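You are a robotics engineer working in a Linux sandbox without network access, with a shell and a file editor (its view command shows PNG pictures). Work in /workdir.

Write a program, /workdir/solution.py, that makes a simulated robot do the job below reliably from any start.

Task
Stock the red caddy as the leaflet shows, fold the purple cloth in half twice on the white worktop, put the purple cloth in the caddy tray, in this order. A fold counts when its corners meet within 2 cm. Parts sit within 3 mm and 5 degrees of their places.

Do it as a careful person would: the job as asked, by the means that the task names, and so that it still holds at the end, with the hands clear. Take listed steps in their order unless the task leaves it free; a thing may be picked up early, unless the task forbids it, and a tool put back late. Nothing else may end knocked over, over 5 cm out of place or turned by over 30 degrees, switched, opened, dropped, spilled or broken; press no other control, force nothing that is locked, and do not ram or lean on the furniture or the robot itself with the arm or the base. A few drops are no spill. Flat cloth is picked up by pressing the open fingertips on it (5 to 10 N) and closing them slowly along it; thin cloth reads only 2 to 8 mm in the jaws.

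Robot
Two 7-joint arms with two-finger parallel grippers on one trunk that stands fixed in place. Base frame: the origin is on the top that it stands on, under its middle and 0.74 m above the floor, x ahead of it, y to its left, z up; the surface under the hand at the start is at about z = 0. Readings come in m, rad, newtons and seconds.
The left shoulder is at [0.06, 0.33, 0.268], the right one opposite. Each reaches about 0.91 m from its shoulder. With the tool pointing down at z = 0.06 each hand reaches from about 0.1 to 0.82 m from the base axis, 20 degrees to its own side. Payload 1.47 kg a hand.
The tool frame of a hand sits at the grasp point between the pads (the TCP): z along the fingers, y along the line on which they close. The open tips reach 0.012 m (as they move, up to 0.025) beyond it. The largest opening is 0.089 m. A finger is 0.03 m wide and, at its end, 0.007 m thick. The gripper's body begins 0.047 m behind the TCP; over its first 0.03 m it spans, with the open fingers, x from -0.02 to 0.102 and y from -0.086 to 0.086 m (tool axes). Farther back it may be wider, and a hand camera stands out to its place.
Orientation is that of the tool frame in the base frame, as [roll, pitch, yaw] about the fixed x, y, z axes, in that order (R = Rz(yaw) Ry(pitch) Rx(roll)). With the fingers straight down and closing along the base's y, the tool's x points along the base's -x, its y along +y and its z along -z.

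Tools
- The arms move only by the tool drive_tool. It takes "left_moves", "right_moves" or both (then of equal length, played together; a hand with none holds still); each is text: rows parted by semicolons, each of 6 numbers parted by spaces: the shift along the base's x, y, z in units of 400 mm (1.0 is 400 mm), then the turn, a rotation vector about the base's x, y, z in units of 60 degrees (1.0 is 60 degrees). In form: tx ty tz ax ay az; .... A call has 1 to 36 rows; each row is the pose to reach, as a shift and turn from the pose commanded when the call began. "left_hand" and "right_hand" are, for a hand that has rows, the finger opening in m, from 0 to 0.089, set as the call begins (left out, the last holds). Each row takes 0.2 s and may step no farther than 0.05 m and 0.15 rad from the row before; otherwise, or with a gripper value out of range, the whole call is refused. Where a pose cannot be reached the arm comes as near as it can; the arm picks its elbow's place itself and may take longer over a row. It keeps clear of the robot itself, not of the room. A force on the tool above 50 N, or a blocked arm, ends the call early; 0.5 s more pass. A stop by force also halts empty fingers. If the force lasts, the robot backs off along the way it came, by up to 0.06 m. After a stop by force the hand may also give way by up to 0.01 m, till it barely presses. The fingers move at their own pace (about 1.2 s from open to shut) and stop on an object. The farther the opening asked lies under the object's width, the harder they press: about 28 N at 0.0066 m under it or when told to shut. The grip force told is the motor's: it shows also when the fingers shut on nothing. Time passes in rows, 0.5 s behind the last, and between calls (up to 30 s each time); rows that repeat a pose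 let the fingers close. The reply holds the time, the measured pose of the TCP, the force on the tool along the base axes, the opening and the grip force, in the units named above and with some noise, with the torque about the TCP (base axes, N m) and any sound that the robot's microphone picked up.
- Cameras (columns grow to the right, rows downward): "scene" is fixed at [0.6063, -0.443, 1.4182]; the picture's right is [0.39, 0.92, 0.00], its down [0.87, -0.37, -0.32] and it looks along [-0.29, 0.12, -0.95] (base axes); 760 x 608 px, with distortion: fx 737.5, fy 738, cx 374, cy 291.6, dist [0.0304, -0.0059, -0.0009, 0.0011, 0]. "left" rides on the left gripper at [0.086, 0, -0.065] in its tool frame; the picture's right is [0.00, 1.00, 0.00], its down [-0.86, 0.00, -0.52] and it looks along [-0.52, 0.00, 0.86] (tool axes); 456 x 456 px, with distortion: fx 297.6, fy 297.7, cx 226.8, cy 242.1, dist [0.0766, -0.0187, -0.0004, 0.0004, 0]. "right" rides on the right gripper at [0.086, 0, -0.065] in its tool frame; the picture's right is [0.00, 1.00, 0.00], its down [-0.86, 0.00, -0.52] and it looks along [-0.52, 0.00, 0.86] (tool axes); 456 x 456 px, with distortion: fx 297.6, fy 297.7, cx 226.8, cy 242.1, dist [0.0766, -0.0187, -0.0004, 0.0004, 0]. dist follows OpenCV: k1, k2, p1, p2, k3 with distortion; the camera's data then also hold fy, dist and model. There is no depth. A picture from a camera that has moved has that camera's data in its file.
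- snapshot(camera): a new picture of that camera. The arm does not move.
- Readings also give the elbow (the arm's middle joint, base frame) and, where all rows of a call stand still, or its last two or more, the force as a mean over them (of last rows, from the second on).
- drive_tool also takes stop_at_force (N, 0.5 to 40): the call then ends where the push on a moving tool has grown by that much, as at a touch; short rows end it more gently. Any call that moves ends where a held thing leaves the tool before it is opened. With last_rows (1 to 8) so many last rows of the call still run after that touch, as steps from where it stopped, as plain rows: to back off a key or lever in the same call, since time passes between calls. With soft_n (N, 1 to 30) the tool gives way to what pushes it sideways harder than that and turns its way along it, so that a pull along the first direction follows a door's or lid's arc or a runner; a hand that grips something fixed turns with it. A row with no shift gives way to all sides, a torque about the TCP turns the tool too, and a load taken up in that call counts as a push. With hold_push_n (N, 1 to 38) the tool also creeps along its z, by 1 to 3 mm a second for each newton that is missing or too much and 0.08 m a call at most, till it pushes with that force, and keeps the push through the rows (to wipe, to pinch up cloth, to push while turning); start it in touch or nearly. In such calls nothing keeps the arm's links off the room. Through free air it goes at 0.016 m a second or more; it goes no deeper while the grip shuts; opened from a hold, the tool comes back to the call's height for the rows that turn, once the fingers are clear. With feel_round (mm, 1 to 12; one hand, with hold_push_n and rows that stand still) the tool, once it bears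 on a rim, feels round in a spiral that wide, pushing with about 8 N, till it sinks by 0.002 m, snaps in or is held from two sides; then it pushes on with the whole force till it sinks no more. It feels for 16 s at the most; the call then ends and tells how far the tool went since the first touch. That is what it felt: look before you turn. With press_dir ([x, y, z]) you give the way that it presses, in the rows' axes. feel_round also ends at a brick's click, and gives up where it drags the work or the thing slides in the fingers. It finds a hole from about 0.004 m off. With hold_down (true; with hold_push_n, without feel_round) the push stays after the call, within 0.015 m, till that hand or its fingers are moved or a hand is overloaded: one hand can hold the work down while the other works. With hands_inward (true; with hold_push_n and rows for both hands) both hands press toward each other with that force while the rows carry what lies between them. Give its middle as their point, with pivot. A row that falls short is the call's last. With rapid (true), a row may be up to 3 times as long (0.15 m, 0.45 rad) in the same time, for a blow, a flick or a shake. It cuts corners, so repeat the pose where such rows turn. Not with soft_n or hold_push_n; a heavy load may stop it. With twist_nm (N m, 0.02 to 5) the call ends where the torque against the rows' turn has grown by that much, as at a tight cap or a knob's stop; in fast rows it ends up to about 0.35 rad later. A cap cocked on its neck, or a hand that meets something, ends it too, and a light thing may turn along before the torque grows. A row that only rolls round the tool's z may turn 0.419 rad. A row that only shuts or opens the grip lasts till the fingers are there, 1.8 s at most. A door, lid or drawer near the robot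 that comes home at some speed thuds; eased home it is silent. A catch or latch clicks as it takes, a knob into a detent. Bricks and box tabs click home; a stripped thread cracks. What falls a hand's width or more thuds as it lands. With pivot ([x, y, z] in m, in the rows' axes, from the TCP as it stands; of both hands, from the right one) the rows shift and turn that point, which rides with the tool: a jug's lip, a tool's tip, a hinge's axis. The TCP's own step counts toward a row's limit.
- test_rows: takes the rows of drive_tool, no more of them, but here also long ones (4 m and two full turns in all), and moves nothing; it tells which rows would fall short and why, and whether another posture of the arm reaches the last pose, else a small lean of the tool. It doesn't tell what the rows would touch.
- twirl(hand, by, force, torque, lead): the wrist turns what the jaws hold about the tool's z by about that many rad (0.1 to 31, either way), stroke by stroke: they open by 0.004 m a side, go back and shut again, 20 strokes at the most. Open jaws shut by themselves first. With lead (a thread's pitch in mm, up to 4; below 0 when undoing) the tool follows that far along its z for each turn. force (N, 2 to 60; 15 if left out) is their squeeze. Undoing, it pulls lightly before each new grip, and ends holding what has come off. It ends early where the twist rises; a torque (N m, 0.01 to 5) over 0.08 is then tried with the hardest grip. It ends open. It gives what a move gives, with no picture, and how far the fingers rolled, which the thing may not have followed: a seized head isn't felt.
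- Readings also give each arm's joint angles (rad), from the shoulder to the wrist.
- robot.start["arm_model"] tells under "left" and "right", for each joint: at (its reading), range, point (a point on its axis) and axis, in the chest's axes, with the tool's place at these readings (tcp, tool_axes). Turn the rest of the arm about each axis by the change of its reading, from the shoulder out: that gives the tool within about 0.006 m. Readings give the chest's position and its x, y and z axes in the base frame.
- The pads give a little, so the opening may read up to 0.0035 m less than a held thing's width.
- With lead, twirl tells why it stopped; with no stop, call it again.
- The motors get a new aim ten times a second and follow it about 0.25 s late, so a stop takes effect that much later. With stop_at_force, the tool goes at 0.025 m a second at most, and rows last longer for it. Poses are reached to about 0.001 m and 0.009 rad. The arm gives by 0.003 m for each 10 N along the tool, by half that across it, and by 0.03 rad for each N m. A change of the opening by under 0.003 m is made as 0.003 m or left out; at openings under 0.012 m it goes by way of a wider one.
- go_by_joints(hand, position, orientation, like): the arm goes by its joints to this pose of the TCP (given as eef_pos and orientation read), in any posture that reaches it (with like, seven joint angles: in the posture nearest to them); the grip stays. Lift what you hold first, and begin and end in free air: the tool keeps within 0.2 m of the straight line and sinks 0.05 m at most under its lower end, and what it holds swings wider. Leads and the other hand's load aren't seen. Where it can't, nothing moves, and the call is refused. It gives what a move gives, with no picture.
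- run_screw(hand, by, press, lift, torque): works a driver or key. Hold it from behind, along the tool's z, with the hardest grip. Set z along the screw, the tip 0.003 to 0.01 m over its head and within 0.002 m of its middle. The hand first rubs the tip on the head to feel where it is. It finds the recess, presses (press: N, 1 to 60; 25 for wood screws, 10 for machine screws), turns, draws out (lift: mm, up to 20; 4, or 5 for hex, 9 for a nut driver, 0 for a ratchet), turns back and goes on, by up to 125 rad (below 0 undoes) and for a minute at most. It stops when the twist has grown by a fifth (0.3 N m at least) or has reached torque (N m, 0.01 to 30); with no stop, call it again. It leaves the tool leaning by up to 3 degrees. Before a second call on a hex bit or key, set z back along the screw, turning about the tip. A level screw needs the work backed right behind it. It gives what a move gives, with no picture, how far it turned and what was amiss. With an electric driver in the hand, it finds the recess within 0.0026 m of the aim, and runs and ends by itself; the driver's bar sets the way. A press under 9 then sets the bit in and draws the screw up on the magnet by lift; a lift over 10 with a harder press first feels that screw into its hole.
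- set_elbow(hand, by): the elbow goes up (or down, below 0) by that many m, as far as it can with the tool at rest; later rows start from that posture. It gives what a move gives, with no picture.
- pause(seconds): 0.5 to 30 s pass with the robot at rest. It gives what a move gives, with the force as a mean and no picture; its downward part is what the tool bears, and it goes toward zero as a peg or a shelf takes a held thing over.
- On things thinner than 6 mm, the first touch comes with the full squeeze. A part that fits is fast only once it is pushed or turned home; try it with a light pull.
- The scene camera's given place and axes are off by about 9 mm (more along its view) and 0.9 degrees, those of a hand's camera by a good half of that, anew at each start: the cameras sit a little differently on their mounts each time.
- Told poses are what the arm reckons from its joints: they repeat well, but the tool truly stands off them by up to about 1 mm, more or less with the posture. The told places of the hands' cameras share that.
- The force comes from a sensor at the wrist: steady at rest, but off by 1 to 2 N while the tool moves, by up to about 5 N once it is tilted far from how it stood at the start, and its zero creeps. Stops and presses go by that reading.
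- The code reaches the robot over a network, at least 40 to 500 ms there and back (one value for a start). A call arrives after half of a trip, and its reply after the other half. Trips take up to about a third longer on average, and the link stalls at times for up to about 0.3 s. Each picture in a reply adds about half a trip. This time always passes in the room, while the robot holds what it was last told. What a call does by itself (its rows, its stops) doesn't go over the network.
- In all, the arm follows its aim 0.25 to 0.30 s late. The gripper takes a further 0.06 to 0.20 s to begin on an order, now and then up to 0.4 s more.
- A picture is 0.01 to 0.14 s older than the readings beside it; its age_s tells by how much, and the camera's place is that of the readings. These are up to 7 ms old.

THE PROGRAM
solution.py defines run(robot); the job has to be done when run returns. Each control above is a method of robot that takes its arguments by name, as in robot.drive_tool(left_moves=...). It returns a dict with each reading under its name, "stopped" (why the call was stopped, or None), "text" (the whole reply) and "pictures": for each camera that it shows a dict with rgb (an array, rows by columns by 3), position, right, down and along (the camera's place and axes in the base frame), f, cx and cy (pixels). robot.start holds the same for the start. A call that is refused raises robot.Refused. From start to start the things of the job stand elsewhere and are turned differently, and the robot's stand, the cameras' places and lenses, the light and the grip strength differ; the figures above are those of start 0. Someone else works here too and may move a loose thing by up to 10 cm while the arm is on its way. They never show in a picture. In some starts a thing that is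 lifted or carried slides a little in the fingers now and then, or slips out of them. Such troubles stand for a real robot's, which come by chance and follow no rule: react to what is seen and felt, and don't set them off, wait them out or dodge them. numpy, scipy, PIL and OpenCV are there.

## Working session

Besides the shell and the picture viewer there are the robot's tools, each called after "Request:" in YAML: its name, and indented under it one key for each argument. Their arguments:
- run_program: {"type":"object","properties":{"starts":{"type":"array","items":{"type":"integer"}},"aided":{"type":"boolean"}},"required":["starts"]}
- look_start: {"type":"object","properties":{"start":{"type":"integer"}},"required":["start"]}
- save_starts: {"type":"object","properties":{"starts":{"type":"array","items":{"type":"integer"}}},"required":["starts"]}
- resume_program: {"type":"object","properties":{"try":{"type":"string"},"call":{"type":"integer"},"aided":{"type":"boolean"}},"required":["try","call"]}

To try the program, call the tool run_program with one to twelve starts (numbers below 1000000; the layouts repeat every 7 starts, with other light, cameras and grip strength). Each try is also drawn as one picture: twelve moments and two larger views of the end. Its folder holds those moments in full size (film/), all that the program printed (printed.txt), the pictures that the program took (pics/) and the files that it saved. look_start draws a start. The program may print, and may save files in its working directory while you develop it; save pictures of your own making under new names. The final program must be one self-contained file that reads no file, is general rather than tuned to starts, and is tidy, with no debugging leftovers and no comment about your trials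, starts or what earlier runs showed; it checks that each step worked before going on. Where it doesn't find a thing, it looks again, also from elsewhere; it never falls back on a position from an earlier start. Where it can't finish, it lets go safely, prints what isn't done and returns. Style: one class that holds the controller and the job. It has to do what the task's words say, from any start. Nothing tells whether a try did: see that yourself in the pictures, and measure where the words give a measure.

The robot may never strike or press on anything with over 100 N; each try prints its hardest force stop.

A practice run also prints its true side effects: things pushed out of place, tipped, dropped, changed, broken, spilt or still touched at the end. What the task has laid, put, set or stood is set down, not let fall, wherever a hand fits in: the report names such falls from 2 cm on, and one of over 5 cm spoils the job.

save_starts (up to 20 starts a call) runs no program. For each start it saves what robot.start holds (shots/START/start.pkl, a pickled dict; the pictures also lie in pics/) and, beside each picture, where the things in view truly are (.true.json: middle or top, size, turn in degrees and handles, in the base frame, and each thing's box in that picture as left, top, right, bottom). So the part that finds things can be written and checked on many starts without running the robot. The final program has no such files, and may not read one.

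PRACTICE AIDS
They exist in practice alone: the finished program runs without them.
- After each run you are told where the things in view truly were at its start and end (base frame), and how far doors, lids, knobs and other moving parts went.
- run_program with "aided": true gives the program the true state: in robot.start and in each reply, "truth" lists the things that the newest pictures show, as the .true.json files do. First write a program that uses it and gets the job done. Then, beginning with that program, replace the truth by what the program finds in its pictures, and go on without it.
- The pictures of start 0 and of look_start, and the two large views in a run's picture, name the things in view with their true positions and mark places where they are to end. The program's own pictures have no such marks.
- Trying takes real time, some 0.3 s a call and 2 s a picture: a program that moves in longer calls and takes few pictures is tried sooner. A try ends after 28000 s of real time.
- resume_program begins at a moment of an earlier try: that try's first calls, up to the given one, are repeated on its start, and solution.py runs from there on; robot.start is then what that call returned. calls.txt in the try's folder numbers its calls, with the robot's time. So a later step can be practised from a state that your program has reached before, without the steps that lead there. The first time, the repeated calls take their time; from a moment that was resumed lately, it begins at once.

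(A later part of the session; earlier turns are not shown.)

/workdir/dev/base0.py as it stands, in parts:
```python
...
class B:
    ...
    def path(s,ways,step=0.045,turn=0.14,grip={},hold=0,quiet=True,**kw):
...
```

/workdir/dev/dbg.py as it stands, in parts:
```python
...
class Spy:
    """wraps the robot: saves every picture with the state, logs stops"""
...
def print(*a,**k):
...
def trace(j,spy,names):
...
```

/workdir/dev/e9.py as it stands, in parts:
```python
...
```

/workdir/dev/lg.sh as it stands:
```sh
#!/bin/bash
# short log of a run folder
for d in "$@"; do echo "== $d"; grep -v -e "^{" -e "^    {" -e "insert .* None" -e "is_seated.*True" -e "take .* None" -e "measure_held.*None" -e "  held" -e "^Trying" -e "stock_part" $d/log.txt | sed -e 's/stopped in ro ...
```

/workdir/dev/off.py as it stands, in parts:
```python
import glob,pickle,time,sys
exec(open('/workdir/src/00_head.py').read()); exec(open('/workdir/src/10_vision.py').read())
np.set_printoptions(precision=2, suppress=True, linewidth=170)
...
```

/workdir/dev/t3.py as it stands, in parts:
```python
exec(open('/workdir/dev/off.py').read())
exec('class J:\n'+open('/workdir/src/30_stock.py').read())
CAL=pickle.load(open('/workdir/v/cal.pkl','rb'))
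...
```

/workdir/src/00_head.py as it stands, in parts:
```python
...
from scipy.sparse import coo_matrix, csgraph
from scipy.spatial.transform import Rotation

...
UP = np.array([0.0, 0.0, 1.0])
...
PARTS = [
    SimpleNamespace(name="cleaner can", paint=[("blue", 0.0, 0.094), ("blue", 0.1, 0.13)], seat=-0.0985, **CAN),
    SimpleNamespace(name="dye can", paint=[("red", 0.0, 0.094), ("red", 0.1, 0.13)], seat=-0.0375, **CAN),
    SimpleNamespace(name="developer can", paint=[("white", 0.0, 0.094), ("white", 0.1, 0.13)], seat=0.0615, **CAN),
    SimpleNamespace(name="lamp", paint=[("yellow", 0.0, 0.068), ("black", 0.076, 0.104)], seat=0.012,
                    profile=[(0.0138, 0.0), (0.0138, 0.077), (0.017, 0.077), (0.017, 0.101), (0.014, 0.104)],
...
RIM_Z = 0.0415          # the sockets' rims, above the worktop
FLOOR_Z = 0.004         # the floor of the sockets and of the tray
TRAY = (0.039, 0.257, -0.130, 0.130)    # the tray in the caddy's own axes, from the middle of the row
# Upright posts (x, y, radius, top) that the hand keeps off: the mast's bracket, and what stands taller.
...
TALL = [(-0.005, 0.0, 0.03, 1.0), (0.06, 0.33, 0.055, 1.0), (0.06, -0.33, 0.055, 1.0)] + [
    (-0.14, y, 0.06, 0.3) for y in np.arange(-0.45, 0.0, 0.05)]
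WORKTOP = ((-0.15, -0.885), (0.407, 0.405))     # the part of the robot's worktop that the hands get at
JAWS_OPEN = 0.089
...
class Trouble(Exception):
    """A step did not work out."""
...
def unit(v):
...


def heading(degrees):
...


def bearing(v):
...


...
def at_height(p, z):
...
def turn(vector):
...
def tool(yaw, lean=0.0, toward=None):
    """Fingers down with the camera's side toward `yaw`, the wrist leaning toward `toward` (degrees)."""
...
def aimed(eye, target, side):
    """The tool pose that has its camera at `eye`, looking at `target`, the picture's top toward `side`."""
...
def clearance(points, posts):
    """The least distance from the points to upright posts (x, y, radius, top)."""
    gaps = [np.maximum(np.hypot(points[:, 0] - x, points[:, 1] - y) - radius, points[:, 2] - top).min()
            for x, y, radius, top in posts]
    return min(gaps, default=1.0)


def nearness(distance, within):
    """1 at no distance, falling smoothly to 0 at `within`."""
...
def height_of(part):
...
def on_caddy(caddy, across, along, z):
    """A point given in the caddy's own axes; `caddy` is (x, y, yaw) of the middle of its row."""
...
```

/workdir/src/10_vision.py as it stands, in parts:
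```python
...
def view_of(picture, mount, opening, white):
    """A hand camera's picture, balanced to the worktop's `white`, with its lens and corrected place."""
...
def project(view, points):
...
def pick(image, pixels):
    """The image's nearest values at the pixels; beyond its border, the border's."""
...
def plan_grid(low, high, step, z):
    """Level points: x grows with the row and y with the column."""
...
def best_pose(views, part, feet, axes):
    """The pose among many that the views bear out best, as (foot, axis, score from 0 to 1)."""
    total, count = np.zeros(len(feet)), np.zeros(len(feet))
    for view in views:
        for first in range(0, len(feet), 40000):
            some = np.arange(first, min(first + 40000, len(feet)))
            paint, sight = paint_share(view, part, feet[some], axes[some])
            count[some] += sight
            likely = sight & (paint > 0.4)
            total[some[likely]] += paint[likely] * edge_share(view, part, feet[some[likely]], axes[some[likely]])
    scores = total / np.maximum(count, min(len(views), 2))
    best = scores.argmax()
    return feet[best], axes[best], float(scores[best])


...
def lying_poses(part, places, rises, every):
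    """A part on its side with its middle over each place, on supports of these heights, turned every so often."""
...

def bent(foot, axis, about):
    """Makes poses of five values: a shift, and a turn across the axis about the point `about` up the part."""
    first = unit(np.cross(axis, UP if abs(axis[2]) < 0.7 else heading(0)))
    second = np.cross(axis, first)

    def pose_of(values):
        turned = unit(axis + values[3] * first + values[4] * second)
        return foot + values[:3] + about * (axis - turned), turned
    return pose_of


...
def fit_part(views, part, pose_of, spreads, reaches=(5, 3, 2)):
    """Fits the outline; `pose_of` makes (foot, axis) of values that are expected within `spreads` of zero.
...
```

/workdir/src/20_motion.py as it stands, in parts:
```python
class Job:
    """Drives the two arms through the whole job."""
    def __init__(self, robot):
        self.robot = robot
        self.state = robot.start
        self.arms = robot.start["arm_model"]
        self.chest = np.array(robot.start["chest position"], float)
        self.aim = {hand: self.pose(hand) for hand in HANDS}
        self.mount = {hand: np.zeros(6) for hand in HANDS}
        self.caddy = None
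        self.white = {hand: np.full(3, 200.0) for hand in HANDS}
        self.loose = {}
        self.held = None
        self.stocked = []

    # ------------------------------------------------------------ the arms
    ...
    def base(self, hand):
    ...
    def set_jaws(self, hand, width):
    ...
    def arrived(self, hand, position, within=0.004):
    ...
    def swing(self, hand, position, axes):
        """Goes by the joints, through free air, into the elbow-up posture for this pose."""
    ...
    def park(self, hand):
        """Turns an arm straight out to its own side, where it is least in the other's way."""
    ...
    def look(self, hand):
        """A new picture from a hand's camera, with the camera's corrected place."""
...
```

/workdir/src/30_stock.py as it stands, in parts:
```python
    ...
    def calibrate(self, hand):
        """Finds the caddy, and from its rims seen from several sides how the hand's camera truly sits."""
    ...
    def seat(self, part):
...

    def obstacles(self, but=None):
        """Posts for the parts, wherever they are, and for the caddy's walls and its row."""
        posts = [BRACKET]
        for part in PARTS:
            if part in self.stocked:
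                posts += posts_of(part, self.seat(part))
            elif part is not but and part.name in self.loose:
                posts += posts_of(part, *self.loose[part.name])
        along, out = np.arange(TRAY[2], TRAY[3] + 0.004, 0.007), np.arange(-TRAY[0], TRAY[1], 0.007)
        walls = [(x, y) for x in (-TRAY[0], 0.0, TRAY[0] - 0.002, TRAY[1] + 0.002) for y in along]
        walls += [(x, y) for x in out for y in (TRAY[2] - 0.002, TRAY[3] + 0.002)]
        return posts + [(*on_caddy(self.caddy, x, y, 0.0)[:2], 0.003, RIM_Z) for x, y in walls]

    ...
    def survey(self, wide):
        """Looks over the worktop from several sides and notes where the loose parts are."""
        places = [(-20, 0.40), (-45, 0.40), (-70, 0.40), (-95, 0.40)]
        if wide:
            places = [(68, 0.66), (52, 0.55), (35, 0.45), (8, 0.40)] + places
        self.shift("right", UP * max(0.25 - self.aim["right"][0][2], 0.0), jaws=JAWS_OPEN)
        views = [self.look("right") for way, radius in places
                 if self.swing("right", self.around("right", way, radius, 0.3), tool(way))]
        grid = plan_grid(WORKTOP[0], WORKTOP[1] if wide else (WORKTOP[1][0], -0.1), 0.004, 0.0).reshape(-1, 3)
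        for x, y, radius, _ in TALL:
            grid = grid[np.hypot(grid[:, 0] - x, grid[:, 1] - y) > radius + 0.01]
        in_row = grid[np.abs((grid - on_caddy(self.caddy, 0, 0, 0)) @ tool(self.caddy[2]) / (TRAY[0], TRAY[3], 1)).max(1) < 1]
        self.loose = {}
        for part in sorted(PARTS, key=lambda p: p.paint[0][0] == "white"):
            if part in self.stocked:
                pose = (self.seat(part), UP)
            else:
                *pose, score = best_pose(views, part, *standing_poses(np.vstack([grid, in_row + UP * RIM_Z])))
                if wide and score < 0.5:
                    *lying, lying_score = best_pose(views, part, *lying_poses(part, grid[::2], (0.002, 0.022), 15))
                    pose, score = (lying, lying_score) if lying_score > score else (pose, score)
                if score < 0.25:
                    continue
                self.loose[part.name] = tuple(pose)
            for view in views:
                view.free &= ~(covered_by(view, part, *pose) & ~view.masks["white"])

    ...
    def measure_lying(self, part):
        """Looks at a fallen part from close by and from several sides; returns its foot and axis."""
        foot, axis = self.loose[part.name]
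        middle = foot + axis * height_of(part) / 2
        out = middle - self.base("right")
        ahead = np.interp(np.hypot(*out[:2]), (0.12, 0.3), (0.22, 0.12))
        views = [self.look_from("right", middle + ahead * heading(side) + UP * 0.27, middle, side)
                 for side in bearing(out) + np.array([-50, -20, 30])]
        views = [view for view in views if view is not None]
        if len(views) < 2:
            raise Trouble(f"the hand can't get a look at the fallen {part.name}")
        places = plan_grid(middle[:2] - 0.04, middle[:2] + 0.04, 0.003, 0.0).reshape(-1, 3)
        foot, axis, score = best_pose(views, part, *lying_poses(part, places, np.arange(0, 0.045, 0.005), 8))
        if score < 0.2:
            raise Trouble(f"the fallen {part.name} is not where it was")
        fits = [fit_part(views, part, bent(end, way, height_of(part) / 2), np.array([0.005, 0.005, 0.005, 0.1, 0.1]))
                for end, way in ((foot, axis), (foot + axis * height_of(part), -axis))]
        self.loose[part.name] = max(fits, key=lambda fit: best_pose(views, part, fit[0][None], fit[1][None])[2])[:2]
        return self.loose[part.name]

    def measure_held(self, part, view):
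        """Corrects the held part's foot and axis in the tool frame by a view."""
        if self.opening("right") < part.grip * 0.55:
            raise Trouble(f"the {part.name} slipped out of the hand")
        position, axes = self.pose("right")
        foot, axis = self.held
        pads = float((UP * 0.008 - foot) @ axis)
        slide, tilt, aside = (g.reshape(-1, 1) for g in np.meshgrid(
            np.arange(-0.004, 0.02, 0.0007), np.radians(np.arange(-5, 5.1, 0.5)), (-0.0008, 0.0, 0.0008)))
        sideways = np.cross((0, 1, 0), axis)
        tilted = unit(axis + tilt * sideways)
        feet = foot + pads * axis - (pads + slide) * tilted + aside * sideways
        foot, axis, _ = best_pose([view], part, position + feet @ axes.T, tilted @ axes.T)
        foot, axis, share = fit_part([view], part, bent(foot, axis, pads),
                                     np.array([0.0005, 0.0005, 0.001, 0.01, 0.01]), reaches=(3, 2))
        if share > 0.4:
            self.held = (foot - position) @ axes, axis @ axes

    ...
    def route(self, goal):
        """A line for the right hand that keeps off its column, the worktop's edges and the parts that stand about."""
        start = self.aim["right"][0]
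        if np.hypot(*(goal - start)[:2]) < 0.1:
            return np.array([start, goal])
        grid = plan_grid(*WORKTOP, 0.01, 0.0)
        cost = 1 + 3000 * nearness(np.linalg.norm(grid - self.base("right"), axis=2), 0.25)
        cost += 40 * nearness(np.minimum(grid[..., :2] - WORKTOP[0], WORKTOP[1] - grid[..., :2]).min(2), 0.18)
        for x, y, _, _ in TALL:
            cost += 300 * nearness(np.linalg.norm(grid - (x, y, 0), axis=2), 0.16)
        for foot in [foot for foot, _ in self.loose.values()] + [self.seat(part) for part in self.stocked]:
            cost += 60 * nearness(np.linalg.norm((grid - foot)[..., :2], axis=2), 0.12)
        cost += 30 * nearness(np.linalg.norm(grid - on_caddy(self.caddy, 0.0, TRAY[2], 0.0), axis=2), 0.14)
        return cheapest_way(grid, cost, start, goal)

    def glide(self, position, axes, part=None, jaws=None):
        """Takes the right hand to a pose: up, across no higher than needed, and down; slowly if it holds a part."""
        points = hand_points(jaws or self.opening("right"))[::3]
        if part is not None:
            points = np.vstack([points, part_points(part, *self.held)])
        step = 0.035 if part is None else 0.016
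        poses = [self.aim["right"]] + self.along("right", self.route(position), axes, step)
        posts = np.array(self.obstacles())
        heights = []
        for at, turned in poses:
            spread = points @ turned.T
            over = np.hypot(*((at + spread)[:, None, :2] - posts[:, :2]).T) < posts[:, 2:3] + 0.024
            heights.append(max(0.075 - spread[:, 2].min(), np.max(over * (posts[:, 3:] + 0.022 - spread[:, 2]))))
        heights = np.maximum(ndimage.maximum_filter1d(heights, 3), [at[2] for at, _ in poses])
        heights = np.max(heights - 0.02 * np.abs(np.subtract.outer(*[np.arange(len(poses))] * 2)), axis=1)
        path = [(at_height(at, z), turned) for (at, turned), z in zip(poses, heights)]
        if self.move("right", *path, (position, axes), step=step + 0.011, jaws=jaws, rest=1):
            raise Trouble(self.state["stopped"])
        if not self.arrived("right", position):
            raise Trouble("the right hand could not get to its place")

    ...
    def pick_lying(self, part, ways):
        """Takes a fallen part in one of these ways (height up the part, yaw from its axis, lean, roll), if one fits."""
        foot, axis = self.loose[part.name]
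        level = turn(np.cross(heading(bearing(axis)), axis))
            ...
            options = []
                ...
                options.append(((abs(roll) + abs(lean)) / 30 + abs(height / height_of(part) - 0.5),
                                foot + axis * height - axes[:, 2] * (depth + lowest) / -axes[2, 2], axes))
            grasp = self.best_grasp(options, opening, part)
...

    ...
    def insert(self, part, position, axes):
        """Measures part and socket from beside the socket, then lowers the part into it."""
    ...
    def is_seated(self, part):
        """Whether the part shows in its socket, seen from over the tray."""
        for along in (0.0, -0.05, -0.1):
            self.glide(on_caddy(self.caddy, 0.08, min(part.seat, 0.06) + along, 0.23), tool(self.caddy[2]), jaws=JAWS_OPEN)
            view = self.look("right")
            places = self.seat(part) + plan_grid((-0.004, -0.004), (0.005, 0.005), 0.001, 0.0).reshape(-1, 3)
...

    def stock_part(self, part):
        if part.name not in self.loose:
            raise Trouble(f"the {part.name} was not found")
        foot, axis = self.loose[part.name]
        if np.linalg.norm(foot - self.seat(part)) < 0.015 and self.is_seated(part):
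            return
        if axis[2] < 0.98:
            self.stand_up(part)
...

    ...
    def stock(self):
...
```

Request:
run_program:
  starts: [20,22,23,24,25,26,30,31,33]
  aided: true

```text
start 20: the program ran to its end; ended at 395 s after 229 calls; force stops 0; side effects: none; picture: runs/014_start20/film.png
truly, at the start (base frame, m): cleaner can middle [0.228, -0.463, 0.067], turned 131.0 degrees; dye can middle [0.075, -0.676, 0.067], turned 136.0 degrees; developer can middle [0.033, -0.518, 0.067], turned 167.0 degrees; pocket lamp middle [0.115, -0.518, 0.052], turned 96.0 degrees; marking crayon middle [0.355, -0.521, 0.043], turned 116.0 degrees; purple cloth middle [0.227, -0.266, 0.019], its own corners [[0.198, -0.319, 0.001], [0.143, -0.22, 0.001], [0.334, -0.242, 0.001], [0.223, -0.389, 0.002]], 28% lying open; white worktop top [0.044, -0.24, 0.0], turned 90.0 degrees; caddy tray top [0.254, 0.095, 0.004], turned 90.0 degrees; clipboard middle [-0.148, -0.73, 0.009], turned 94.0 degrees; red caddy middle [0.217, 0.095, 0.021], turned 90.0 degrees
truly, at the end (base frame, m): cleaner can middle [0.185, -0.41, 0.026], turned 55.0 degrees; dye can middle [0.075, -0.676, 0.067], turned 136.0 degrees; developer can middle [0.033, -0.518, 0.067], turned 167.0 degrees; pocket lamp middle [0.115, -0.518, 0.052], turned 96.0 degrees; marking crayon middle [0.355, -0.521, 0.043], turned 116.0 degrees; purple cloth middle [0.227, -0.266, 0.019], its own corners [[0.198, -0.319, 0.001], [0.143, -0.22, 0.001], [0.334, -0.242, 0.001], [0.223, -0.389, 0.002]], 28% lying open; white worktop top [0.044, -0.24, 0.0], turned 90.0 degrees; caddy tray top [0.254, 0.095, 0.004], turned 90.0 degrees; clipboard middle [-0.148, -0.73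, 0.009], turned 94.0 degrees; lap joint middle [0.232, 0.75, 0.008], turned 95.0 degrees; leaflet middle [-0.212, 1.09, 0.133], turned 90.0 degrees

start 22: the program ran to its end; ended at 432 s after 190 calls; force stops 0; side effects: kit developer is still touched; kit crayon is still touched; picture: runs/014_start22/film.png
truly, at the start (base frame, m): cleaner can middle [0.162, -0.429, 0.067], turned 122.0 degrees; dye can middle [0.072, -0.643, 0.067], turned 143.0 degrees; developer can middle [-0.009, -0.491, 0.067], turned 146.0 degrees; pocket lamp middle [0.207, -0.605, 0.052], turned 119.0 degrees; marking crayon middle [0.259, -0.405, 0.043], turned 79.0 degrees; purple cloth middle [0.227, -0.266, 0.019], its own corners [[0.198, -0.319, 0.001], [0.143, -0.22, 0.001], [0.334, -0.242, 0.001], [0.223, -0.389, 0.002]], 28% lying open; white worktop top [0.044, -0.24, 0.0], turned 90.0 degrees; caddy tray top [0.254, 0.095, 0.004], turned 90.0 degrees; clipboard middle [-0.148, -0.73, 0.009], turned 94.0 degrees; red caddy middle [0.217, 0.095, 0.021], turned 90.0 degrees
truly, at the end (base frame, m): cleaner can middle [0.107, -0.002, 0.071], turned 174.0 degrees; dye can middle [0.108, 0.057, 0.071], turned -48.0 degrees; developer can middle [0.107, 0.158, 0.071], turned -69.0 degrees; pocket lamp middle [0.108, 0.107, 0.056], turned -95.0 degrees; marking crayon middle [0.107, 0.205, 0.065], turned -112.0 degrees; purple cloth middle [0.227, -0.266, 0.019], its own corners [[0.198, -0.319, 0.001], [0.143, -0.22, 0.001], [0.334, -0.242, 0.001], [0.223, -0.389, 0.002]], 28% lying open; white worktop top [0.044, -0.24, 0.0], turned 90.0 degrees; caddy tray top [0.255, 0.095, 0.004], turned 90.0 degrees; red caddy middle [0.217, 0.095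, 0.021], turned 90.0 degrees; lap joint middle [0.232, 0.75, 0.008], turned 95.0 degrees; leaflet middle [-0.177, -0.116, 0.133], turned 93.0 degrees; leaflet middle [-0.212, 1.09, 0.133], turned 90.0 degrees

start 23: the program ran to its end; ended at 426 s after 214 calls; force stops 0; side effects: none; picture: runs/014_start23/film.png
truly, at the start (base frame, m): cleaner can middle [0.177, -0.435, 0.067], turned 121.0 degrees; dye can middle [0.082, -0.662, 0.067], turned 121.0 degrees; developer can middle [0.086, -0.477, 0.067], turned 155.0 degrees; pocket lamp middle [0.163, -0.543, 0.052], turned 89.0 degrees; marking crayon middle [0.228, -0.609, 0.043], turned 125.0 degrees; purple cloth middle [0.227, -0.266, 0.019], its own corners [[0.198, -0.319, 0.001], [0.143, -0.22, 0.001], [0.334, -0.242, 0.001], [0.223, -0.389, 0.002]], 28% lying open; white worktop top [0.044, -0.24, 0.0], turned 90.0 degrees; caddy tray top [0.254, 0.095, 0.004], turned 90.0 degrees; clipboard middle [-0.148, -0.73, 0.009], turned 94.0 degrees; red caddy middle [0.217, 0.095, 0.021], turned 90.0 degrees
truly, at the end (base frame, m): cleaner can middle [0.107, -0.002, 0.071], turned 160.0 degrees; dye can middle [0.107, 0.057, 0.071], turned -69.0 degrees; developer can middle [0.107, 0.156, 0.071], turned -65.0 degrees; pocket lamp middle [0.109, 0.108, 0.056], turned -123.0 degrees; marking crayon middle [0.108, 0.205, 0.047], turned 114.0 degrees; purple cloth middle [0.227, -0.266, 0.019], its own corners [[0.198, -0.319, 0.001], [0.143, -0.22, 0.001], [0.334, -0.242, 0.001], [0.223, -0.389, 0.002]], 28% lying open; white worktop top [0.044, -0.24, 0.0], turned 90.0 degrees; caddy tray top [0.254, 0.095, 0.004], turned 90.0 degrees; lap joint middle [0.232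, 0.75, 0.008], turned 95.0 degrees; leaflet middle [-0.212, 1.09, 0.133], turned 90.0 degrees

start 24: the program ran to its end; ended at 397 s after 222 calls; force stops 0; side effects: none; picture: runs/014_start24/film.png
truly, at the start (base frame, m): cleaner can middle [0.204, -0.557, 0.067], turned 148.0 degrees; dye can middle [0.108, -0.674, 0.067], turned 88.0 degrees; developer can middle [0.174, -0.39, 0.067], turned 120.0 degrees; pocket lamp middle [0.205, -0.682, 0.052], turned 96.0 degrees; marking crayon middle [0.367, -0.449, 0.043], turned 64.0 degrees; purple cloth middle [0.227, -0.266, 0.019], its own corners [[0.198, -0.319, 0.001], [0.143, -0.22, 0.001], [0.334, -0.242, 0.001], [0.223, -0.389, 0.002]], 28% lying open; white worktop top [0.044, -0.24, 0.0], turned 90.0 degrees; caddy tray top [0.254, 0.095, 0.004], turned 90.0 degrees; clipboard middle [-0.148, -0.73, 0.009], turned 94.0 degrees; red caddy middle [0.217, 0.095, 0.021], turned 90.0 degrees
truly, at the end (base frame, m): cleaner can middle [0.108, -0.004, 0.071], turned -136.0 degrees; dye can middle [0.108, 0.057, 0.071], turned -107.0 degrees; developer can middle [0.108, 0.156, 0.071], turned -157.0 degrees; pocket lamp middle [0.108, 0.107, 0.056], turned -112.0 degrees; marking crayon middle [0.108, 0.204, 0.047], turned 0.0 degrees; purple cloth middle [0.227, -0.266, 0.019], its own corners [[0.198, -0.319, 0.001], [0.143, -0.22, 0.001], [0.334, -0.242, 0.001], [0.223, -0.389, 0.002]], 28% lying open; white worktop top [0.044, -0.24, 0.0], turned 90.0 degrees; caddy tray top [0.255, 0.095, 0.004], turned 90.0 degrees; clipboard middle [-0.148, -0.73, 0.009], turned 94.0 degrees; lap joint middle [0.232, 0.75, 0.008], turned 95.0 degrees; leaflet middle [-0.212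, 1.09, 0.133], turned 90.0 degrees

start 25: the program ran to its end; ended at 409 s after 220 calls; force stops 0; side effects: none; picture: runs/014_start25/film.png
truly, at the start (base frame, m): cleaner can middle [0.342, -0.459, 0.067], turned 99.0 degrees; dye can middle [0.081, -0.7, 0.067], turned 114.0 degrees; developer can middle [0.011, -0.541, 0.067], turned 148.0 degrees; pocket lamp middle [0.145, -0.571, 0.052], turned 84.0 degrees; marking crayon middle [0.195, -0.607, 0.043], turned 69.0 degrees; purple cloth middle [0.227, -0.266, 0.019], its own corners [[0.198, -0.319, 0.001], [0.143, -0.22, 0.001], [0.334, -0.242, 0.001], [0.223, -0.389, 0.002]], 28% lying open; white worktop top [0.044, -0.24, 0.0], turned 90.0 degrees; caddy tray top [0.254, 0.095, 0.004], turned 90.0 degrees; clipboard middle [-0.148, -0.73, 0.009], turned 94.0 degrees; red caddy middle [0.217, 0.095, 0.021], turned 90.0 degrees
truly, at the end (base frame, m): cleaner can middle [0.107, -0.003, 0.071], turned 142.0 degrees; dye can middle [0.107, 0.059, 0.071], turned -74.0 degrees; developer can middle [0.108, 0.156, 0.071], turned -25.0 degrees; pocket lamp middle [0.108, 0.108, 0.056], turned -122.0 degrees; marking crayon middle [0.158, -0.62, 0.012], turned 111.0 degrees; purple cloth middle [0.227, -0.266, 0.019], its own corners [[0.198, -0.319, 0.001], [0.143, -0.22, 0.001], [0.334, -0.242, 0.001], [0.223, -0.389, 0.002]], 28% lying open; white worktop top [0.044, -0.24, 0.0], turned 90.0 degrees; caddy tray top [0.255, 0.095, 0.004], turned 90.0 degrees; lap joint middle [0.232, 0.75, 0.008], turned 95.0 degrees; clipboard middle [-0.148, -0.73, 0.009], turned 94.0 degrees; leaflet middle [-0.212, 1.09, 0.133], turned 90.0 degrees

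start 26: the program ran to its end; ended at 427 s after 229 calls; force stops 0; side effects: none; picture: runs/014_start26/film.png
truly, at the start (base frame, m): cleaner can middle [0.207, -0.451, 0.067], turned 92.0 degrees; dye can middle [0.094, -0.624, 0.067], turned 150.0 degrees; developer can middle [0.216, -0.559, 0.067], turned 143.0 degrees; pocket lamp middle [0.243, -0.643, 0.052], turned 64.0 degrees; marking crayon middle [0.339, -0.518, 0.043], turned 58.0 degrees; purple cloth middle [0.227, -0.266, 0.019], its own corners [[0.198, -0.319, 0.001], [0.143, -0.22, 0.001], [0.334, -0.242, 0.001], [0.223, -0.389, 0.002]], 28% lying open; white worktop top [0.044, -0.24, 0.0], turned 90.0 degrees; caddy tray top [0.254, 0.095, 0.004], turned 90.0 degrees; red caddy middle [0.217, 0.095, 0.021], turned 90.0 degrees; clipboard middle [-0.148, -0.73, 0.009], turned 94.0 degrees
truly, at the end (base frame, m): cleaner can middle [0.108, -0.003, 0.071], turned 149.0 degrees; dye can middle [0.108, 0.057, 0.071], turned -42.0 degrees; developer can middle [0.107, 0.156, 0.071], turned -77.0 degrees; pocket lamp middle [0.108, 0.108, 0.056], turned -153.0 degrees; marking crayon middle [0.107, 0.205, 0.047], turned 14.0 degrees; purple cloth middle [0.227, -0.266, 0.019], its own corners [[0.198, -0.319, 0.001], [0.143, -0.22, 0.001], [0.334, -0.242, 0.001], [0.223, -0.389, 0.002]], 28% lying open; white worktop top [0.044, -0.24, 0.0], turned 90.0 degrees; caddy tray top [0.255, 0.095, 0.004], turned 90.0 degrees; lap joint middle [0.232, 0.75, 0.008], turned 95.0 degrees; leaflet middle [-0.212, 1.09, 0.133], turned 90.0 degrees

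start 30: the program ran to its end; ended at 380 s after 191 calls; force stops 0; side effects: none; picture: runs/014_start30/film.png
truly, at the start (base frame, m): cleaner can middle [0.177, -0.435, 0.067], turned 121.0 degrees; dye can middle [0.082, -0.662, 0.067], turned 121.0 degrees; developer can middle [0.086, -0.477, 0.067], turned 155.0 degrees; pocket lamp middle [0.163, -0.543, 0.052], turned 89.0 degrees; marking crayon middle [0.228, -0.609, 0.043], turned 125.0 degrees; purple cloth middle [0.227, -0.266, 0.019], its own corners [[0.198, -0.319, 0.001], [0.143, -0.22, 0.001], [0.334, -0.242, 0.001], [0.223, -0.389, 0.002]], 28% lying open; white worktop top [0.044, -0.24, 0.0], turned 90.0 degrees; caddy tray top [0.254, 0.095, 0.004], turned 90.0 degrees; clipboard middle [-0.148, -0.73, 0.009], turned 94.0 degrees; red caddy middle [0.217, 0.095, 0.021], turned 90.0 degrees
truly, at the end (base frame, m): cleaner can middle [0.107, -0.003, 0.071], turned 161.0 degrees; dye can middle [0.369, -0.384, 0.026], turned 110.0 degrees; developer can middle [0.086, -0.477, 0.067], turned 155.0 degrees; pocket lamp middle [0.163, -0.543, 0.052], turned 89.0 degrees; marking crayon middle [0.228, -0.609, 0.043], turned 125.0 degrees; purple cloth middle [0.227, -0.266, 0.019], its own corners [[0.198, -0.319, 0.001], [0.143, -0.22, 0.001], [0.334, -0.242, 0.001], [0.223, -0.389, 0.002]], 28% lying open; white worktop top [0.044, -0.24, 0.0], turned 90.0 degrees; caddy tray top [0.255, 0.095, 0.004], turned 90.0 degrees; clipboard middle [-0.148, -0.73, 0.009], turned 94.0 degrees; lap joint middle [0.232, 0.75, 0.008], turned 95.0 degrees; leaflet middle [-0.212, 1.09, 0.133], turned 90.0 degrees

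start 31: the program ran to its end; ended at 323 s after 155 calls; force stops 0; side effects: none; picture: runs/014_start31/film.png
truly, at the start (base frame, m): cleaner can middle [0.204, -0.557, 0.067], turned 148.0 degrees; dye can middle [0.108, -0.674, 0.067], turned 88.0 degrees; developer can middle [0.174, -0.39, 0.067], turned 120.0 degrees; pocket lamp middle [0.205, -0.682, 0.052], turned 96.0 degrees; marking crayon middle [0.367, -0.449, 0.043], turned 64.0 degrees; purple cloth middle [0.227, -0.266, 0.019], its own corners [[0.198, -0.319, 0.001], [0.143, -0.22, 0.001], [0.334, -0.242, 0.001], [0.223, -0.389, 0.002]], 28% lying open; white worktop top [0.044, -0.24, 0.0], turned 90.0 degrees; caddy tray top [0.254, 0.095, 0.004], turned 90.0 degrees; clipboard middle [-0.148, -0.73, 0.009], turned 94.0 degrees; red caddy middle [0.217, 0.095, 0.021], turned 90.0 degrees
truly, at the end (base frame, m): cleaner can middle [0.108, -0.004, 0.071], turned -136.0 degrees; dye can middle [0.109, 0.058, 0.071], turned -106.0 degrees; developer can middle [0.239, 0.119, 0.03], turned 170.0 degrees; pocket lamp middle [0.205, -0.682, 0.052], turned 96.0 degrees; marking crayon middle [0.367, -0.449, 0.043], turned 64.0 degrees; purple cloth middle [0.227, -0.266, 0.019], its own corners [[0.198, -0.319, 0.001], [0.143, -0.22, 0.001], [0.334, -0.242, 0.001], [0.223, -0.389, 0.002]], 28% lying open; white worktop top [0.044, -0.24, 0.0], turned 90.0 degrees; caddy tray top [0.255, 0.095, 0.004], turned 90.0 degrees; clipboard middle [-0.148, -0.73, 0.009], turned 94.0 degrees; lap joint middle [0.232, 0.75, 0.008], turned 95.0 degrees; leaflet middle [-0.212, 1.09, 0.133], turned 90.0 degrees

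start 33: the program ran to its end; ended at 426 s after 240 calls; force stops 0; side effects: none; picture: runs/014_start33/film.png
truly, at the start (base frame, m): cleaner can middle [0.207, -0.451, 0.067], turned 92.0 degrees; dye can middle [0.094, -0.624, 0.067], turned 150.0 degrees; developer can middle [0.216, -0.559, 0.067], turned 142.0 degrees; pocket lamp middle [0.242, -0.643, 0.052], turned 64.0 degrees; marking crayon middle [0.339, -0.518, 0.043], turned 58.0 degrees; purple cloth middle [0.227, -0.266, 0.019], its own corners [[0.198, -0.319, 0.001], [0.143, -0.22, 0.001], [0.334, -0.243, 0.001], [0.223, -0.389, 0.002]], 28% lying open; clipboard middle [-0.148, -0.73, 0.009], turned 94.0 degrees; red caddy middle [0.217, 0.095, 0.021], turned 90.0 degrees
truly, at the end (base frame, m): cleaner can middle [0.108, -0.003, 0.071], turned 144.0 degrees; dye can middle [0.108, 0.059, 0.071], turned -44.0 degrees; developer can middle [0.108, 0.156, 0.071], turned -84.0 degrees; pocket lamp middle [0.108, 0.108, 0.056], turned -153.0 degrees; marking crayon middle [0.107, 0.204, 0.047], turned 14.0 degrees; purple cloth middle [0.227, -0.266, 0.019], its own corners [[0.198, -0.319, 0.001], [0.143, -0.22, 0.001], [0.334, -0.243, 0.001], [0.223, -0.389, 0.002]], 28% lying open; caddy tray top [0.255, 0.095, 0.004], turned 90.0 degrees; lap joint middle [0.232, 0.75, 0.008], turned 95.0 degrees; leaflet middle [-0.211, 1.09, 0.133], turned 90.0 degrees
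```

```bash
cd /workdir; N=22 dev/lg.sh runs/014_start*
```

```text
== runs/014_start20
[48 s13] survey  -> None
  [66.4] insert drive_tool right [ 0.2808 -0.4404  0.1856] w 0.0252    the held thing left the tool
[66] insert TROUBLE  the held thing left the tool
[72 s14] free_hand cleaner can -> None
[92 s22] survey  -> None
[113 s25] measure_lying cleaner can -> ([ 0.2408 -0.4493  0.025 ], [-0.8164  0.5775  0.0054])
[113 s25] pick_lying cleaner can -> False
[127] take TROUBLE the hand met something on its way down to the cleaner can
[127] pick_lying TROUBLE the hand met something on its way down to the cleaner can
[132 s25] free_hand cleaner can -> None
[152 s33] survey  -> None
[172 s36] measure_lying cleaner can -> ([ 0.2411 -0.4494  0.0253], [-0.8161  0.5778  0.0051])
[172 s36] pick_lying cleaner can -> False
[186] take TROUBLE the hand met something on its way down to the cleaner can
[186] pick_lying TROUBLE the hand met something on its way down to the cleaner can
[190 s36] free_hand cleaner can -> None
[212 s44] survey  -> None
[233 s47] measure_lying cleaner can -> ([ 0.241  -0.4492  0.0249], [-0.8161  0.5778  0.0055])
[233 s47] pick_lying cleaner can -> False
[247] take TROUBLE the hand met something on its way down to the cleaner can
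[247] pick_lying TROUBLE the hand met something on its way down to the cleaner can
[252 s47] free_hand cleaner can -> None
== runs/014_start22
[44 s13] survey  -> None
  [176.9] insert drive_tool right [0.1075 0.1564 0.1776] w 0.0643  SHORT 
[181] is_seated TROUBLE the right hand could not get to its place
[185 s24] free_hand developer can -> None
[203 s32] survey  -> None
  [305.9] insert drive_tool right [0.2259 0.1739 0.1559] w 0.0    the held thing left the tool
[306] insert TROUBLE  the held thing left the tool
[310 s37] free_hand crayon -> None
[328 s45] survey  -> None
GAVE UP dev limit
== runs/014_start23
[46 s13] survey  -> None
[271 s30] is_seated crayon -> False
[276 s30] free_hand crayon -> None
[296 s38] survey  -> None
[309 s38] free_hand crayon -> None
[330 s46] survey  -> None
[343 s46] free_hand crayon -> None
[363 s54] survey  -> None
[376 s54] free_hand crayon -> None
[398 s62] survey  -> None
[412 s62] free_hand crayon -> None
GAVE UP dev limit
== runs/014_start24
[44 s13] survey  -> None
[249 s31] is_seated crayon -> False
[254 s31] free_hand crayon -> None
[271 s39] survey  -> None
[283 s39] free_hand crayon -> None
[302 s47] survey  -> None
[314 s47] free_hand crayon -> None
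[332 s55] survey  -> None
[345 s55] free_hand crayon -> None
[364 s63] survey  -> None
[377 s63] free_hand crayon -> None
[396 s71] survey  -> None
GAVE UP dev limit
== runs/014_start25
[43 s13] survey  -> None
  [100.6] insert drive_tool right [ 0.2167 -0.72    0.1846] w 0.0312    the held thing left the tool
[101] insert TROUBLE  the held thing left the tool
[106 s18] free_hand dye can -> None
[123 s26] survey  -> None
  [272.2] insert drive_tool right [ 0.2013 -0.5897  0.1556] w 0.0    the held thing left the tool
[272] insert TROUBLE  the held thing left the tool
[277 s36] free_hand crayon -> None
[297 s44] survey  -> None
[310 s47] measure_lying crayon -> ([ 0.1968 -0.6027  0.0037], [-0.8807 -0.4139  0.2303])
[321] take TROUBLE the hand met something on its way down to the crayon
[321] pick_lying TROUBLE the hand met something on its way down to the crayon
[326 s47] free_hand crayon -> None
[345 s55] survey  -> None
[359 s58] measure_lying crayon -> ([ 0.1967 -0.6027  0.0036], [-0.8783 -0.4154  0.2369])
[370] take TROUBLE the hand met something on its way down to the crayon
[370] pick_lying TROUBLE the hand met something on its way down to the crayon
[374 s58] free_hand crayon -> None
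[395 s66] survey  -> None
[408 s69] measure_lying crayon -> ([ 0.1968 -0.6028  0.0035], [-0.8803 -0.4146  0.2308])
GAVE UP dev limit
== runs/014_start26
[43 s13] survey  -> None
[248 s31] is_seated crayon -> False
[252 s31] free_hand crayon -> None
[271 s39] survey  -> None
[284 s39] free_hand crayon -> None
[304 s47] survey  -> None
[317 s47] free_hand crayon -> None
[337 s55] survey  -> None
[349 s55] free_hand crayon -> None
[369 s63] survey  -> None
[382 s63] free_hand crayon -> None
[401 s71] survey  -> None
[414 s71] free_hand crayon -> None
GAVE UP dev limit
== runs/014_start30
[43 s13] survey  -> None
  [105.9] insert drive_tool right [ 0.291  -0.4194  0.1854] w 0.0137    the held thing left the tool
[106] insert TROUBLE  the held thing left the tool
[111 s17] free_hand dye can -> None
[128 s25] survey  -> None
[151 s28] measure_lying dye can -> ([ 0.3055 -0.4077  0.0243], [ 0.9407  0.3393 -0.0065])
[167] take TROUBLE the hand met something on its way down to the dye can
[167] pick_lying TROUBLE the hand met something on its way down to the dye can
[171 s28] free_hand dye can -> None
[191 s36] survey  -> None
[212 s39] measure_lying dye can -> ([ 0.3054 -0.4076  0.024 ], [ 0.941   0.3385 -0.0043])
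[228] take TROUBLE the hand met something on its way down to the dye can
[228] pick_lying TROUBLE the hand met something on its way down to the dye can
[233 s39] free_hand dye can -> None
[253 s47] survey  -> None
[275 s50] measure_lying dye can -> ([ 0.3056 -0.4077  0.0244], [ 0.9411  0.3381 -0.002 ])
[292] take TROUBLE the hand met something on its way down to the dye can
[292] pick_lying TROUBLE the hand met something on its way down to the dye can
[296 s50] free_hand dye can -> None
[316 s58] survey  -> None
[339 s61] measure_lying dye can -> ([ 0.3054 -0.4076  0.0243], [ 0.9411  0.3381 -0.004 ])
[356] take TROUBLE the hand met something on its way down to the dye can
== runs/014_start31
[45 s13] survey  -> None
  [152.4] insert drive_tool right [0.2287 0.0777 0.1834] w 0.0    the held thing left the tool
[152] insert TROUBLE  the held thing left the tool
[157 s21] free_hand developer can -> None
[174 s29] survey  -> None
[213 s32] measure_lying developer can -> ([0.2268 0.0539 0.0275], [0.1797 0.9837 0.0046])
[213 s32] pick_lying developer can -> False
[226] take TROUBLE the hand met something on its way down to the developer can
[226] pick_lying TROUBLE the hand met something on its way down to the developer can
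[230 s32] free_hand developer can -> None
[248 s40] survey  -> None
[286 s43] measure_lying developer can -> ([0.2268 0.0539 0.0276], [0.1798 0.9837 0.0032])
[286 s43] pick_lying developer can -> False
[299] take TROUBLE the hand met something on its way down to the developer can
[299] pick_lying TROUBLE the hand met something on its way down to the developer can
[303 s43] free_hand developer can -> None
[323 s51] survey  -> None
GAVE UP dev limit
== runs/014_start33
[42 s13] survey  -> None
[248 s34] is_seated crayon -> False
[253 s34] free_hand crayon -> None
[269 s42] survey  -> None
[282 s42] free_hand crayon -> None
[301 s50] survey  -> None
[313 s50] free_hand crayon -> None
[332 s58] survey  -> None
[344 s58] free_hand crayon -> None
[364 s66] survey  -> None
[377 s66] free_hand crayon -> None
[397 s74] survey  -> None
[409 s74] free_hand crayon -> None
GAVE UP dev limit
```

```bash
cd /workdir && python3 - <<'E'
s=open('src/00_head.py').read()
s=s.replace('''    gaps = [np.maximum(np.hypot(points[:, 0] - x, points[:, 1] - y) - radius, points[:, 2] - top).min()
            for x, y, radius, top in posts]
    return min(gaps, default=1.0)''','''    posts = np.reshape(posts, (-1, 4))
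    gaps = [0.02]
    for top in np.unique(posts[:, 3]):
        low, some = points[points[:, 2] < top + 0.02], posts[posts[:, 3] == top]
        gaps.append(np.maximum(cdist(low[:, :2], some[:, :2]) - some[:, 2], low[:, 2:] - top).min(initial=0.02))
    return min(gaps)''')
s=s.replace('"""The least distance from the points to upright posts (x, y, radius, top)."""','"""The least distance, up to 2 cm, from the points to upright posts (x, y, radius, top)."""')
s=s.replace("from scipy.spatial.transform","from scipy.spatial.distance import cdist\nfrom scipy.spatial.transform")
open('src/00_head.py','w').write(s)

s=open('src/10_vision.py').read()
s=s.replace('''    total, count = np.zeros(len(feet)), np.zeros(len(feet))
    for view in views:
        for first''','''    colour, low, high = part.paint[0]
    hinted = np.zeros(len(feet), bool)
    for view in views:
        hinted |= pick(view.masks[colour] & view.free, project(view, feet + (0.3 * low + 0.7 * high) * axes))
    if hinted.any():
        feet, axes = feet[hinted], axes[hinted]
    total, count = np.zeros(len(feet)), np.zeros(len(feet))
    for view in views:
        for first''')
s=s.replace('''def bent(foot''','''def fit_lying(views, part, foot, axis, floor):
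    """Refines a fallen part's pose; either end may be propped up, but none lies under the floor."""
    length, dice = height_of(part), np.random.default_rng(0)

    def moved(ends, by):
        ends = np.maximum(ends + by, (-9.0, -9.0, floor + part.grip / 2))
        way = unit(ends[..., 1, :] - ends[..., 0, :])
        return ends.mean(-2) - way * length / 2, way

    for spread in (0.012, 0.006, 0.003):
        shifts = dice.normal(0.0, spread, (12000, 2, 3)) * dice.uniform(0.0, 1.0, (12000, 1, 1)) * (1, 1, 1.5)
        foot, axis, score = best_pose(views, part, *moved(np.array([foot, foot + axis * length]), shifts))
    ends = np.array([foot, foot + axis * length])
    return (*fit_part(views, part, lambda v: moved(ends, v.reshape(2, 3)), np.full(6, 0.002), (3, 2))[:2], score)


def bent(foot''')
open('src/10_vision.py','w').write(s)

s=open('src/30_stock.py').read()
a=s.index("        places = plan_grid(middle[:2] - 0.04"); b=s.index("    def measure_held")
s=s[:a]+'''        places = plan_grid(middle[:2] - 0.045, middle[:2] + 0.045, 0.004, 0.0).reshape(-1, 3)
        foot, axis, _ = best_pose(views, part, *lying_poses(part, places, np.arange(0.002, 0.045, 0.007), 10))
        floor = FLOOR_Z * self.in_caddy(middle, TRAY[1])
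        *pose, score = max((fit_lying(views, part, end, way, floor)
                            for end, way in ((foot, axis), (foot + axis * height_of(part), -axis))), key=lambda f: f[2])
        if score < 0.25:
            raise Trouble(f"the fallen {part.name} is not where it was")
        self.loose[part.name] = tuple(pose)
        return pose

'''+s[b:]
s=s.replace('''    def obstacles(self''','''    def in_caddy(self, places, out):
        """Whether places lie over the caddy, no farther than `out` from its row toward the tray."""
        across_row, along_row, _ = np.transpose((places - at_height(self.caddy, 0.0)) @ tool(self.caddy[2]))
        return (across_row > -TRAY[0]) & (across_row < out) & (np.abs(along_row) < TRAY[3])

    def obstacles(self''')
a=s.index("        in_row = grid["); b=s.index("        self.loose = {}\n        for part in sorted")
s=s[:a]+'''        on_row = grid[self.in_caddy(grid, TRAY[0])] + UP * RIM_Z
        coarse = plan_grid(*WORKTOP, 0.015, 0.015).reshape(-1, 3)
        purple, shown = (sum(pick(view.free & mask, project(view, coarse)) for view, mask in zip(views, masks))
                         for masks in ([view.masks["purple"] for view in views], [True] * len(views)))
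        self.heap = [(x, y, 0.012, HEAP_Z) for x, y, _ in coarse[purple > 0.5 * shown]]
'''+s[b:]
s=s.replace("np.vstack([grid, in_row + UP * RIM_Z])","np.vstack([grid, on_row])")
s=s.replace("foot + axis * height - axes[:, 2] * (depth + lowest) / -axes[2, 2]","foot + axis * height - axes[:, 2] * (depth + lowest) / axes[2, 2]")
s=s.replace("3000 * nearness(np.linalg.norm(grid - self.base(\"right\"), axis=2), 0.25)","30000 * nearness(np.linalg.norm(grid - self.base(\"right\"), axis=2), 0.205)")
s=s.replace('''        for x, y, _, _ in TALL:
            cost += 300 * nearness(np.linalg.norm(grid - (x, y, 0), axis=2), 0.16)''','''        for x, y, _, _ in TALL:
            cost += 300 * nearness(np.linalg.norm(grid - (x, y, 0), axis=2), 0.15)''')
s=s.replace("cost += 40 * nearness(np.minimum(grid[..., :2] - WORKTOP[0], WORKTOP[1] - grid[..., :2]).min(2), 0.18)","cost += 80 * nearness(np.minimum(grid[..., :2] - WORKTOP[0], WORKTOP[1] - grid[..., :2]).min(2), 0.2)")
s=s.replace('''        posts = np.array(self.obstacles())
''','''        posts = np.array(self.obstacles() + self.heap)
''')
s=s.replace('''            over = np.hypot(*((at + spread)[:, None, :2] - posts[:, :2]).T) < posts[:, 2:3] + 0.024
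            heights.append(max(0.075 - spread[:, 2].min(), np.max(over * (posts[:, 3:] + 0.022 - spread[:, 2]))))''','''            over = cdist(posts[:, :2], (at + spread)[:, :2]) < posts[:, 2:3] + 0.022
            heights.append(np.max(over * posts[:, 3:] - spread[:, 2]) + (0.035 if part is None else 0.02))''')
s=s.replace('''    def glide(self, position, axes, part=None, jaws=None):''','''    def glide(self, position, axes, part=None, jaws=None, within=0.004):''')
s=s.replace('''        if not self.arrived("right", position):
            raise Trouble("the right hand could not get to its place")''','''        if not self.arrived("right", position, within):
            raise Trouble("the right hand could not get to its place")''')
s=s.replace('''        for along in (0.0, -0.05, -0.1):
            self.glide(on_caddy(self.caddy, 0.08, min(part.seat, 0.06) + along, 0.23), tool(self.caddy[2]), jaws=JAWS_OPEN)
''','''        for along_row in min(part.seat, 0.03) + np.array([0.0, -0.04, 0.02]):
            eye = on_caddy(self.caddy, 0.19, along_row, 0.28)
            self.glide(*aimed(eye, self.seat(part) + UP * 0.02, bearing(eye - self.seat(part))), jaws=JAWS_OPEN, within=0.05)
''')
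s=s.replace('''        if part.name not in self.loose:
            raise Trouble(f"the {part.name} was not found")
        foot, axis = self.loose[part.name]
        if np.linalg.norm(foot - self.seat(part)) < 0.015 and self.is_seated(part):
            return
''','''        foot, axis = self.loose.get(part.name, (self.seat(part), UP))
        if np.linalg.norm(foot - self.seat(part)) < 0.015 and self.is_seated(part):
            return
        if part.name not in self.loose:
            raise Trouble(f"the {part.name} was not found")
''')
open('src/30_stock.py','w').write(s)
s=open('src/00_head.py').read()
s=s.replace("TRAY = (0.039","HEAP_Z = 0.062          # the crumpled cloth is no higher than this\nTRAY = (0.039")
open('src/00_head.py','w').write(s)
s=open('src/20_motion.py').read()
s=s.replace("        self.held = None\n","        self.held = None\n        self.heap = []\n")
open('src/20_motion.py','w').write(s)
E
cat > dev/t6.py <<'E'
# offline: lying measurement
import sys; sys.path.insert(0,'/workdir')
from solution import *
import glob,pickle
P=builtins.print
def load(d): return [pickle.load(open(f,'rb')) for f in sorted(glob.glob(d+'/s*.pkl'))]
def V(p): return view_of(p,p['extra']['mount'][p['hand']],p['state'][p['hand']+'_width'],p['extra']['white'][p['hand']])
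NAMES=['cleaner can','dye can','developer can','pocket lamp','marking crayon']
for d,i,k in (('014_start20',25,0),('014_start25',47,4),('014_start30',28,1),('014_start31',32,2),('013_start26',40,0),('013_start25',31,1)):
    ps=load('runs/'+d)[i-2:i+1]; part=PARTS[k]; views=[V(p) for p in ps]
    t=[t for p in ps for t in p['truth'] if t['name']==NAMES[k]][0]; middle=np.array(t['centre'])+(0.01,-0.01,0); t0=time.time()
    places = plan_grid(middle[:2] - 0.045, middle[:2] + 0.045, 0.004, 0.0).reshape(-1, 3)
    foot, axis, s0 = best_pose(views, part, *lying_poses(part, places, np.arange(0.002, 0.045, 0.007), 10))
    fs=[fit_lying(views, part, end, way, 0.004*(middle[1]>-0.04)) for end, way in ((foot, axis), (foot + axis * height_of(part), -axis))]
    f=max(fs,key=lambda f:f[2]); P(d,part.name,'%.2f'%s0,[round(x[2],2) for x in fs],np.round((f[0]+f[1]*height_of(part)/2-t['centre'])*1000,1),f[1],'%.1fs'%(time.time()-t0))
E
./mk.sh src/00_head.py src/10_vision.py src/20_motion.py src/30_stock.py dev/model.py dev/dbg.py dev/e9.py && python3 dev/t6.py
```

```text
014_start20 cleaner can 0.63 [0.73, 0.42] [ 1.5 -0.7  0. ] [-0.8138  0.5811  0.    ] 4.9s
014_start25 crayon 0.83 [0.9, 0.58] [-1.2 -0.9  0. ] [-0.9343 -0.3564  0.    ] 3.1s
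014_start30 dye can 0.83 [0.87, 0.33] [ 0.  -1.3  0. ] [0.9419 0.336  0.    ] 4.8s
014_start31 developer can 0.88 [0.91, 0.52] [0.3 1.1 0. ] [0.1774 0.9841 0.    ] 5.0s
013_start26 cleaner can 0.89 [0.93, 0.36] [ 1.1 -0.6  0. ] [ 0.9993 -0.0384  0.    ] 4.8s
013_start25 dye can 0.72 [0.89, 0.34] [-1.1 -1.3  0. ] [ 0.4124 -0.911   0.    ] 5.0s
```

```bash
cd /workdir && cat > dev/e10.py <<'E'
def run(robot):
    spy=Spy(robot); j=Job(spy); spy.limit=800
    trace(j,spy,['survey','take','measure_held','insert','is_seated','set_in_tray','refind_caddy','free_hand','measure_lying','pick_lying','roll_free'])
    rng=np.random.default_rng(int(np.asarray(robot.start['pictures']['scene']['rgb']).sum())%100000+SEED)
    todo=set(rng.choice(5,NDROP,replace=False).tolist()); mv=j.move
    def move(hand,*poses,**k):
        n=len(j.stocked)
        if spy.tag=='insert' and len(poses)>12 and n in todo:
            todo.discard(n); cut=int(rng.uniform(0.35,1.0)*(len(poses)-1))
            if mv(hand,*poses[:cut],**k): return j.state['stopped']
            p,R=j.aim[hand]; w=heading(rng.uniform(0,360))*np.radians(rng.uniform(8,16))
            mv(hand,(p,turn(w)@R),rest=1); j.set_jaws(hand,0.089); print('TEST DROP',PARTS[n].name,p); j.held=None
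            raise Trouble('test drop')
        return mv(hand,*poses,**k)
    j.move=move
    try:
        j.park('right'); j.park('left'); j.calibrate('right')
        j.stock()
    except (Trouble,TimeoutError) as e: print('GAVE UP',e); return
    j.swing('right',np.array([0.33,-0.27,0.30]),tool(10)); j.look('right')
    print('real',time.time()-spy.t0)
SEED=0; NDROP=2
E
./mk.sh src/00_head.py src/10_vision.py src/20_motion.py src/30_stock.py dev/model.py dev/dbg.py dev/e10.py
```

```text
(no output)
```

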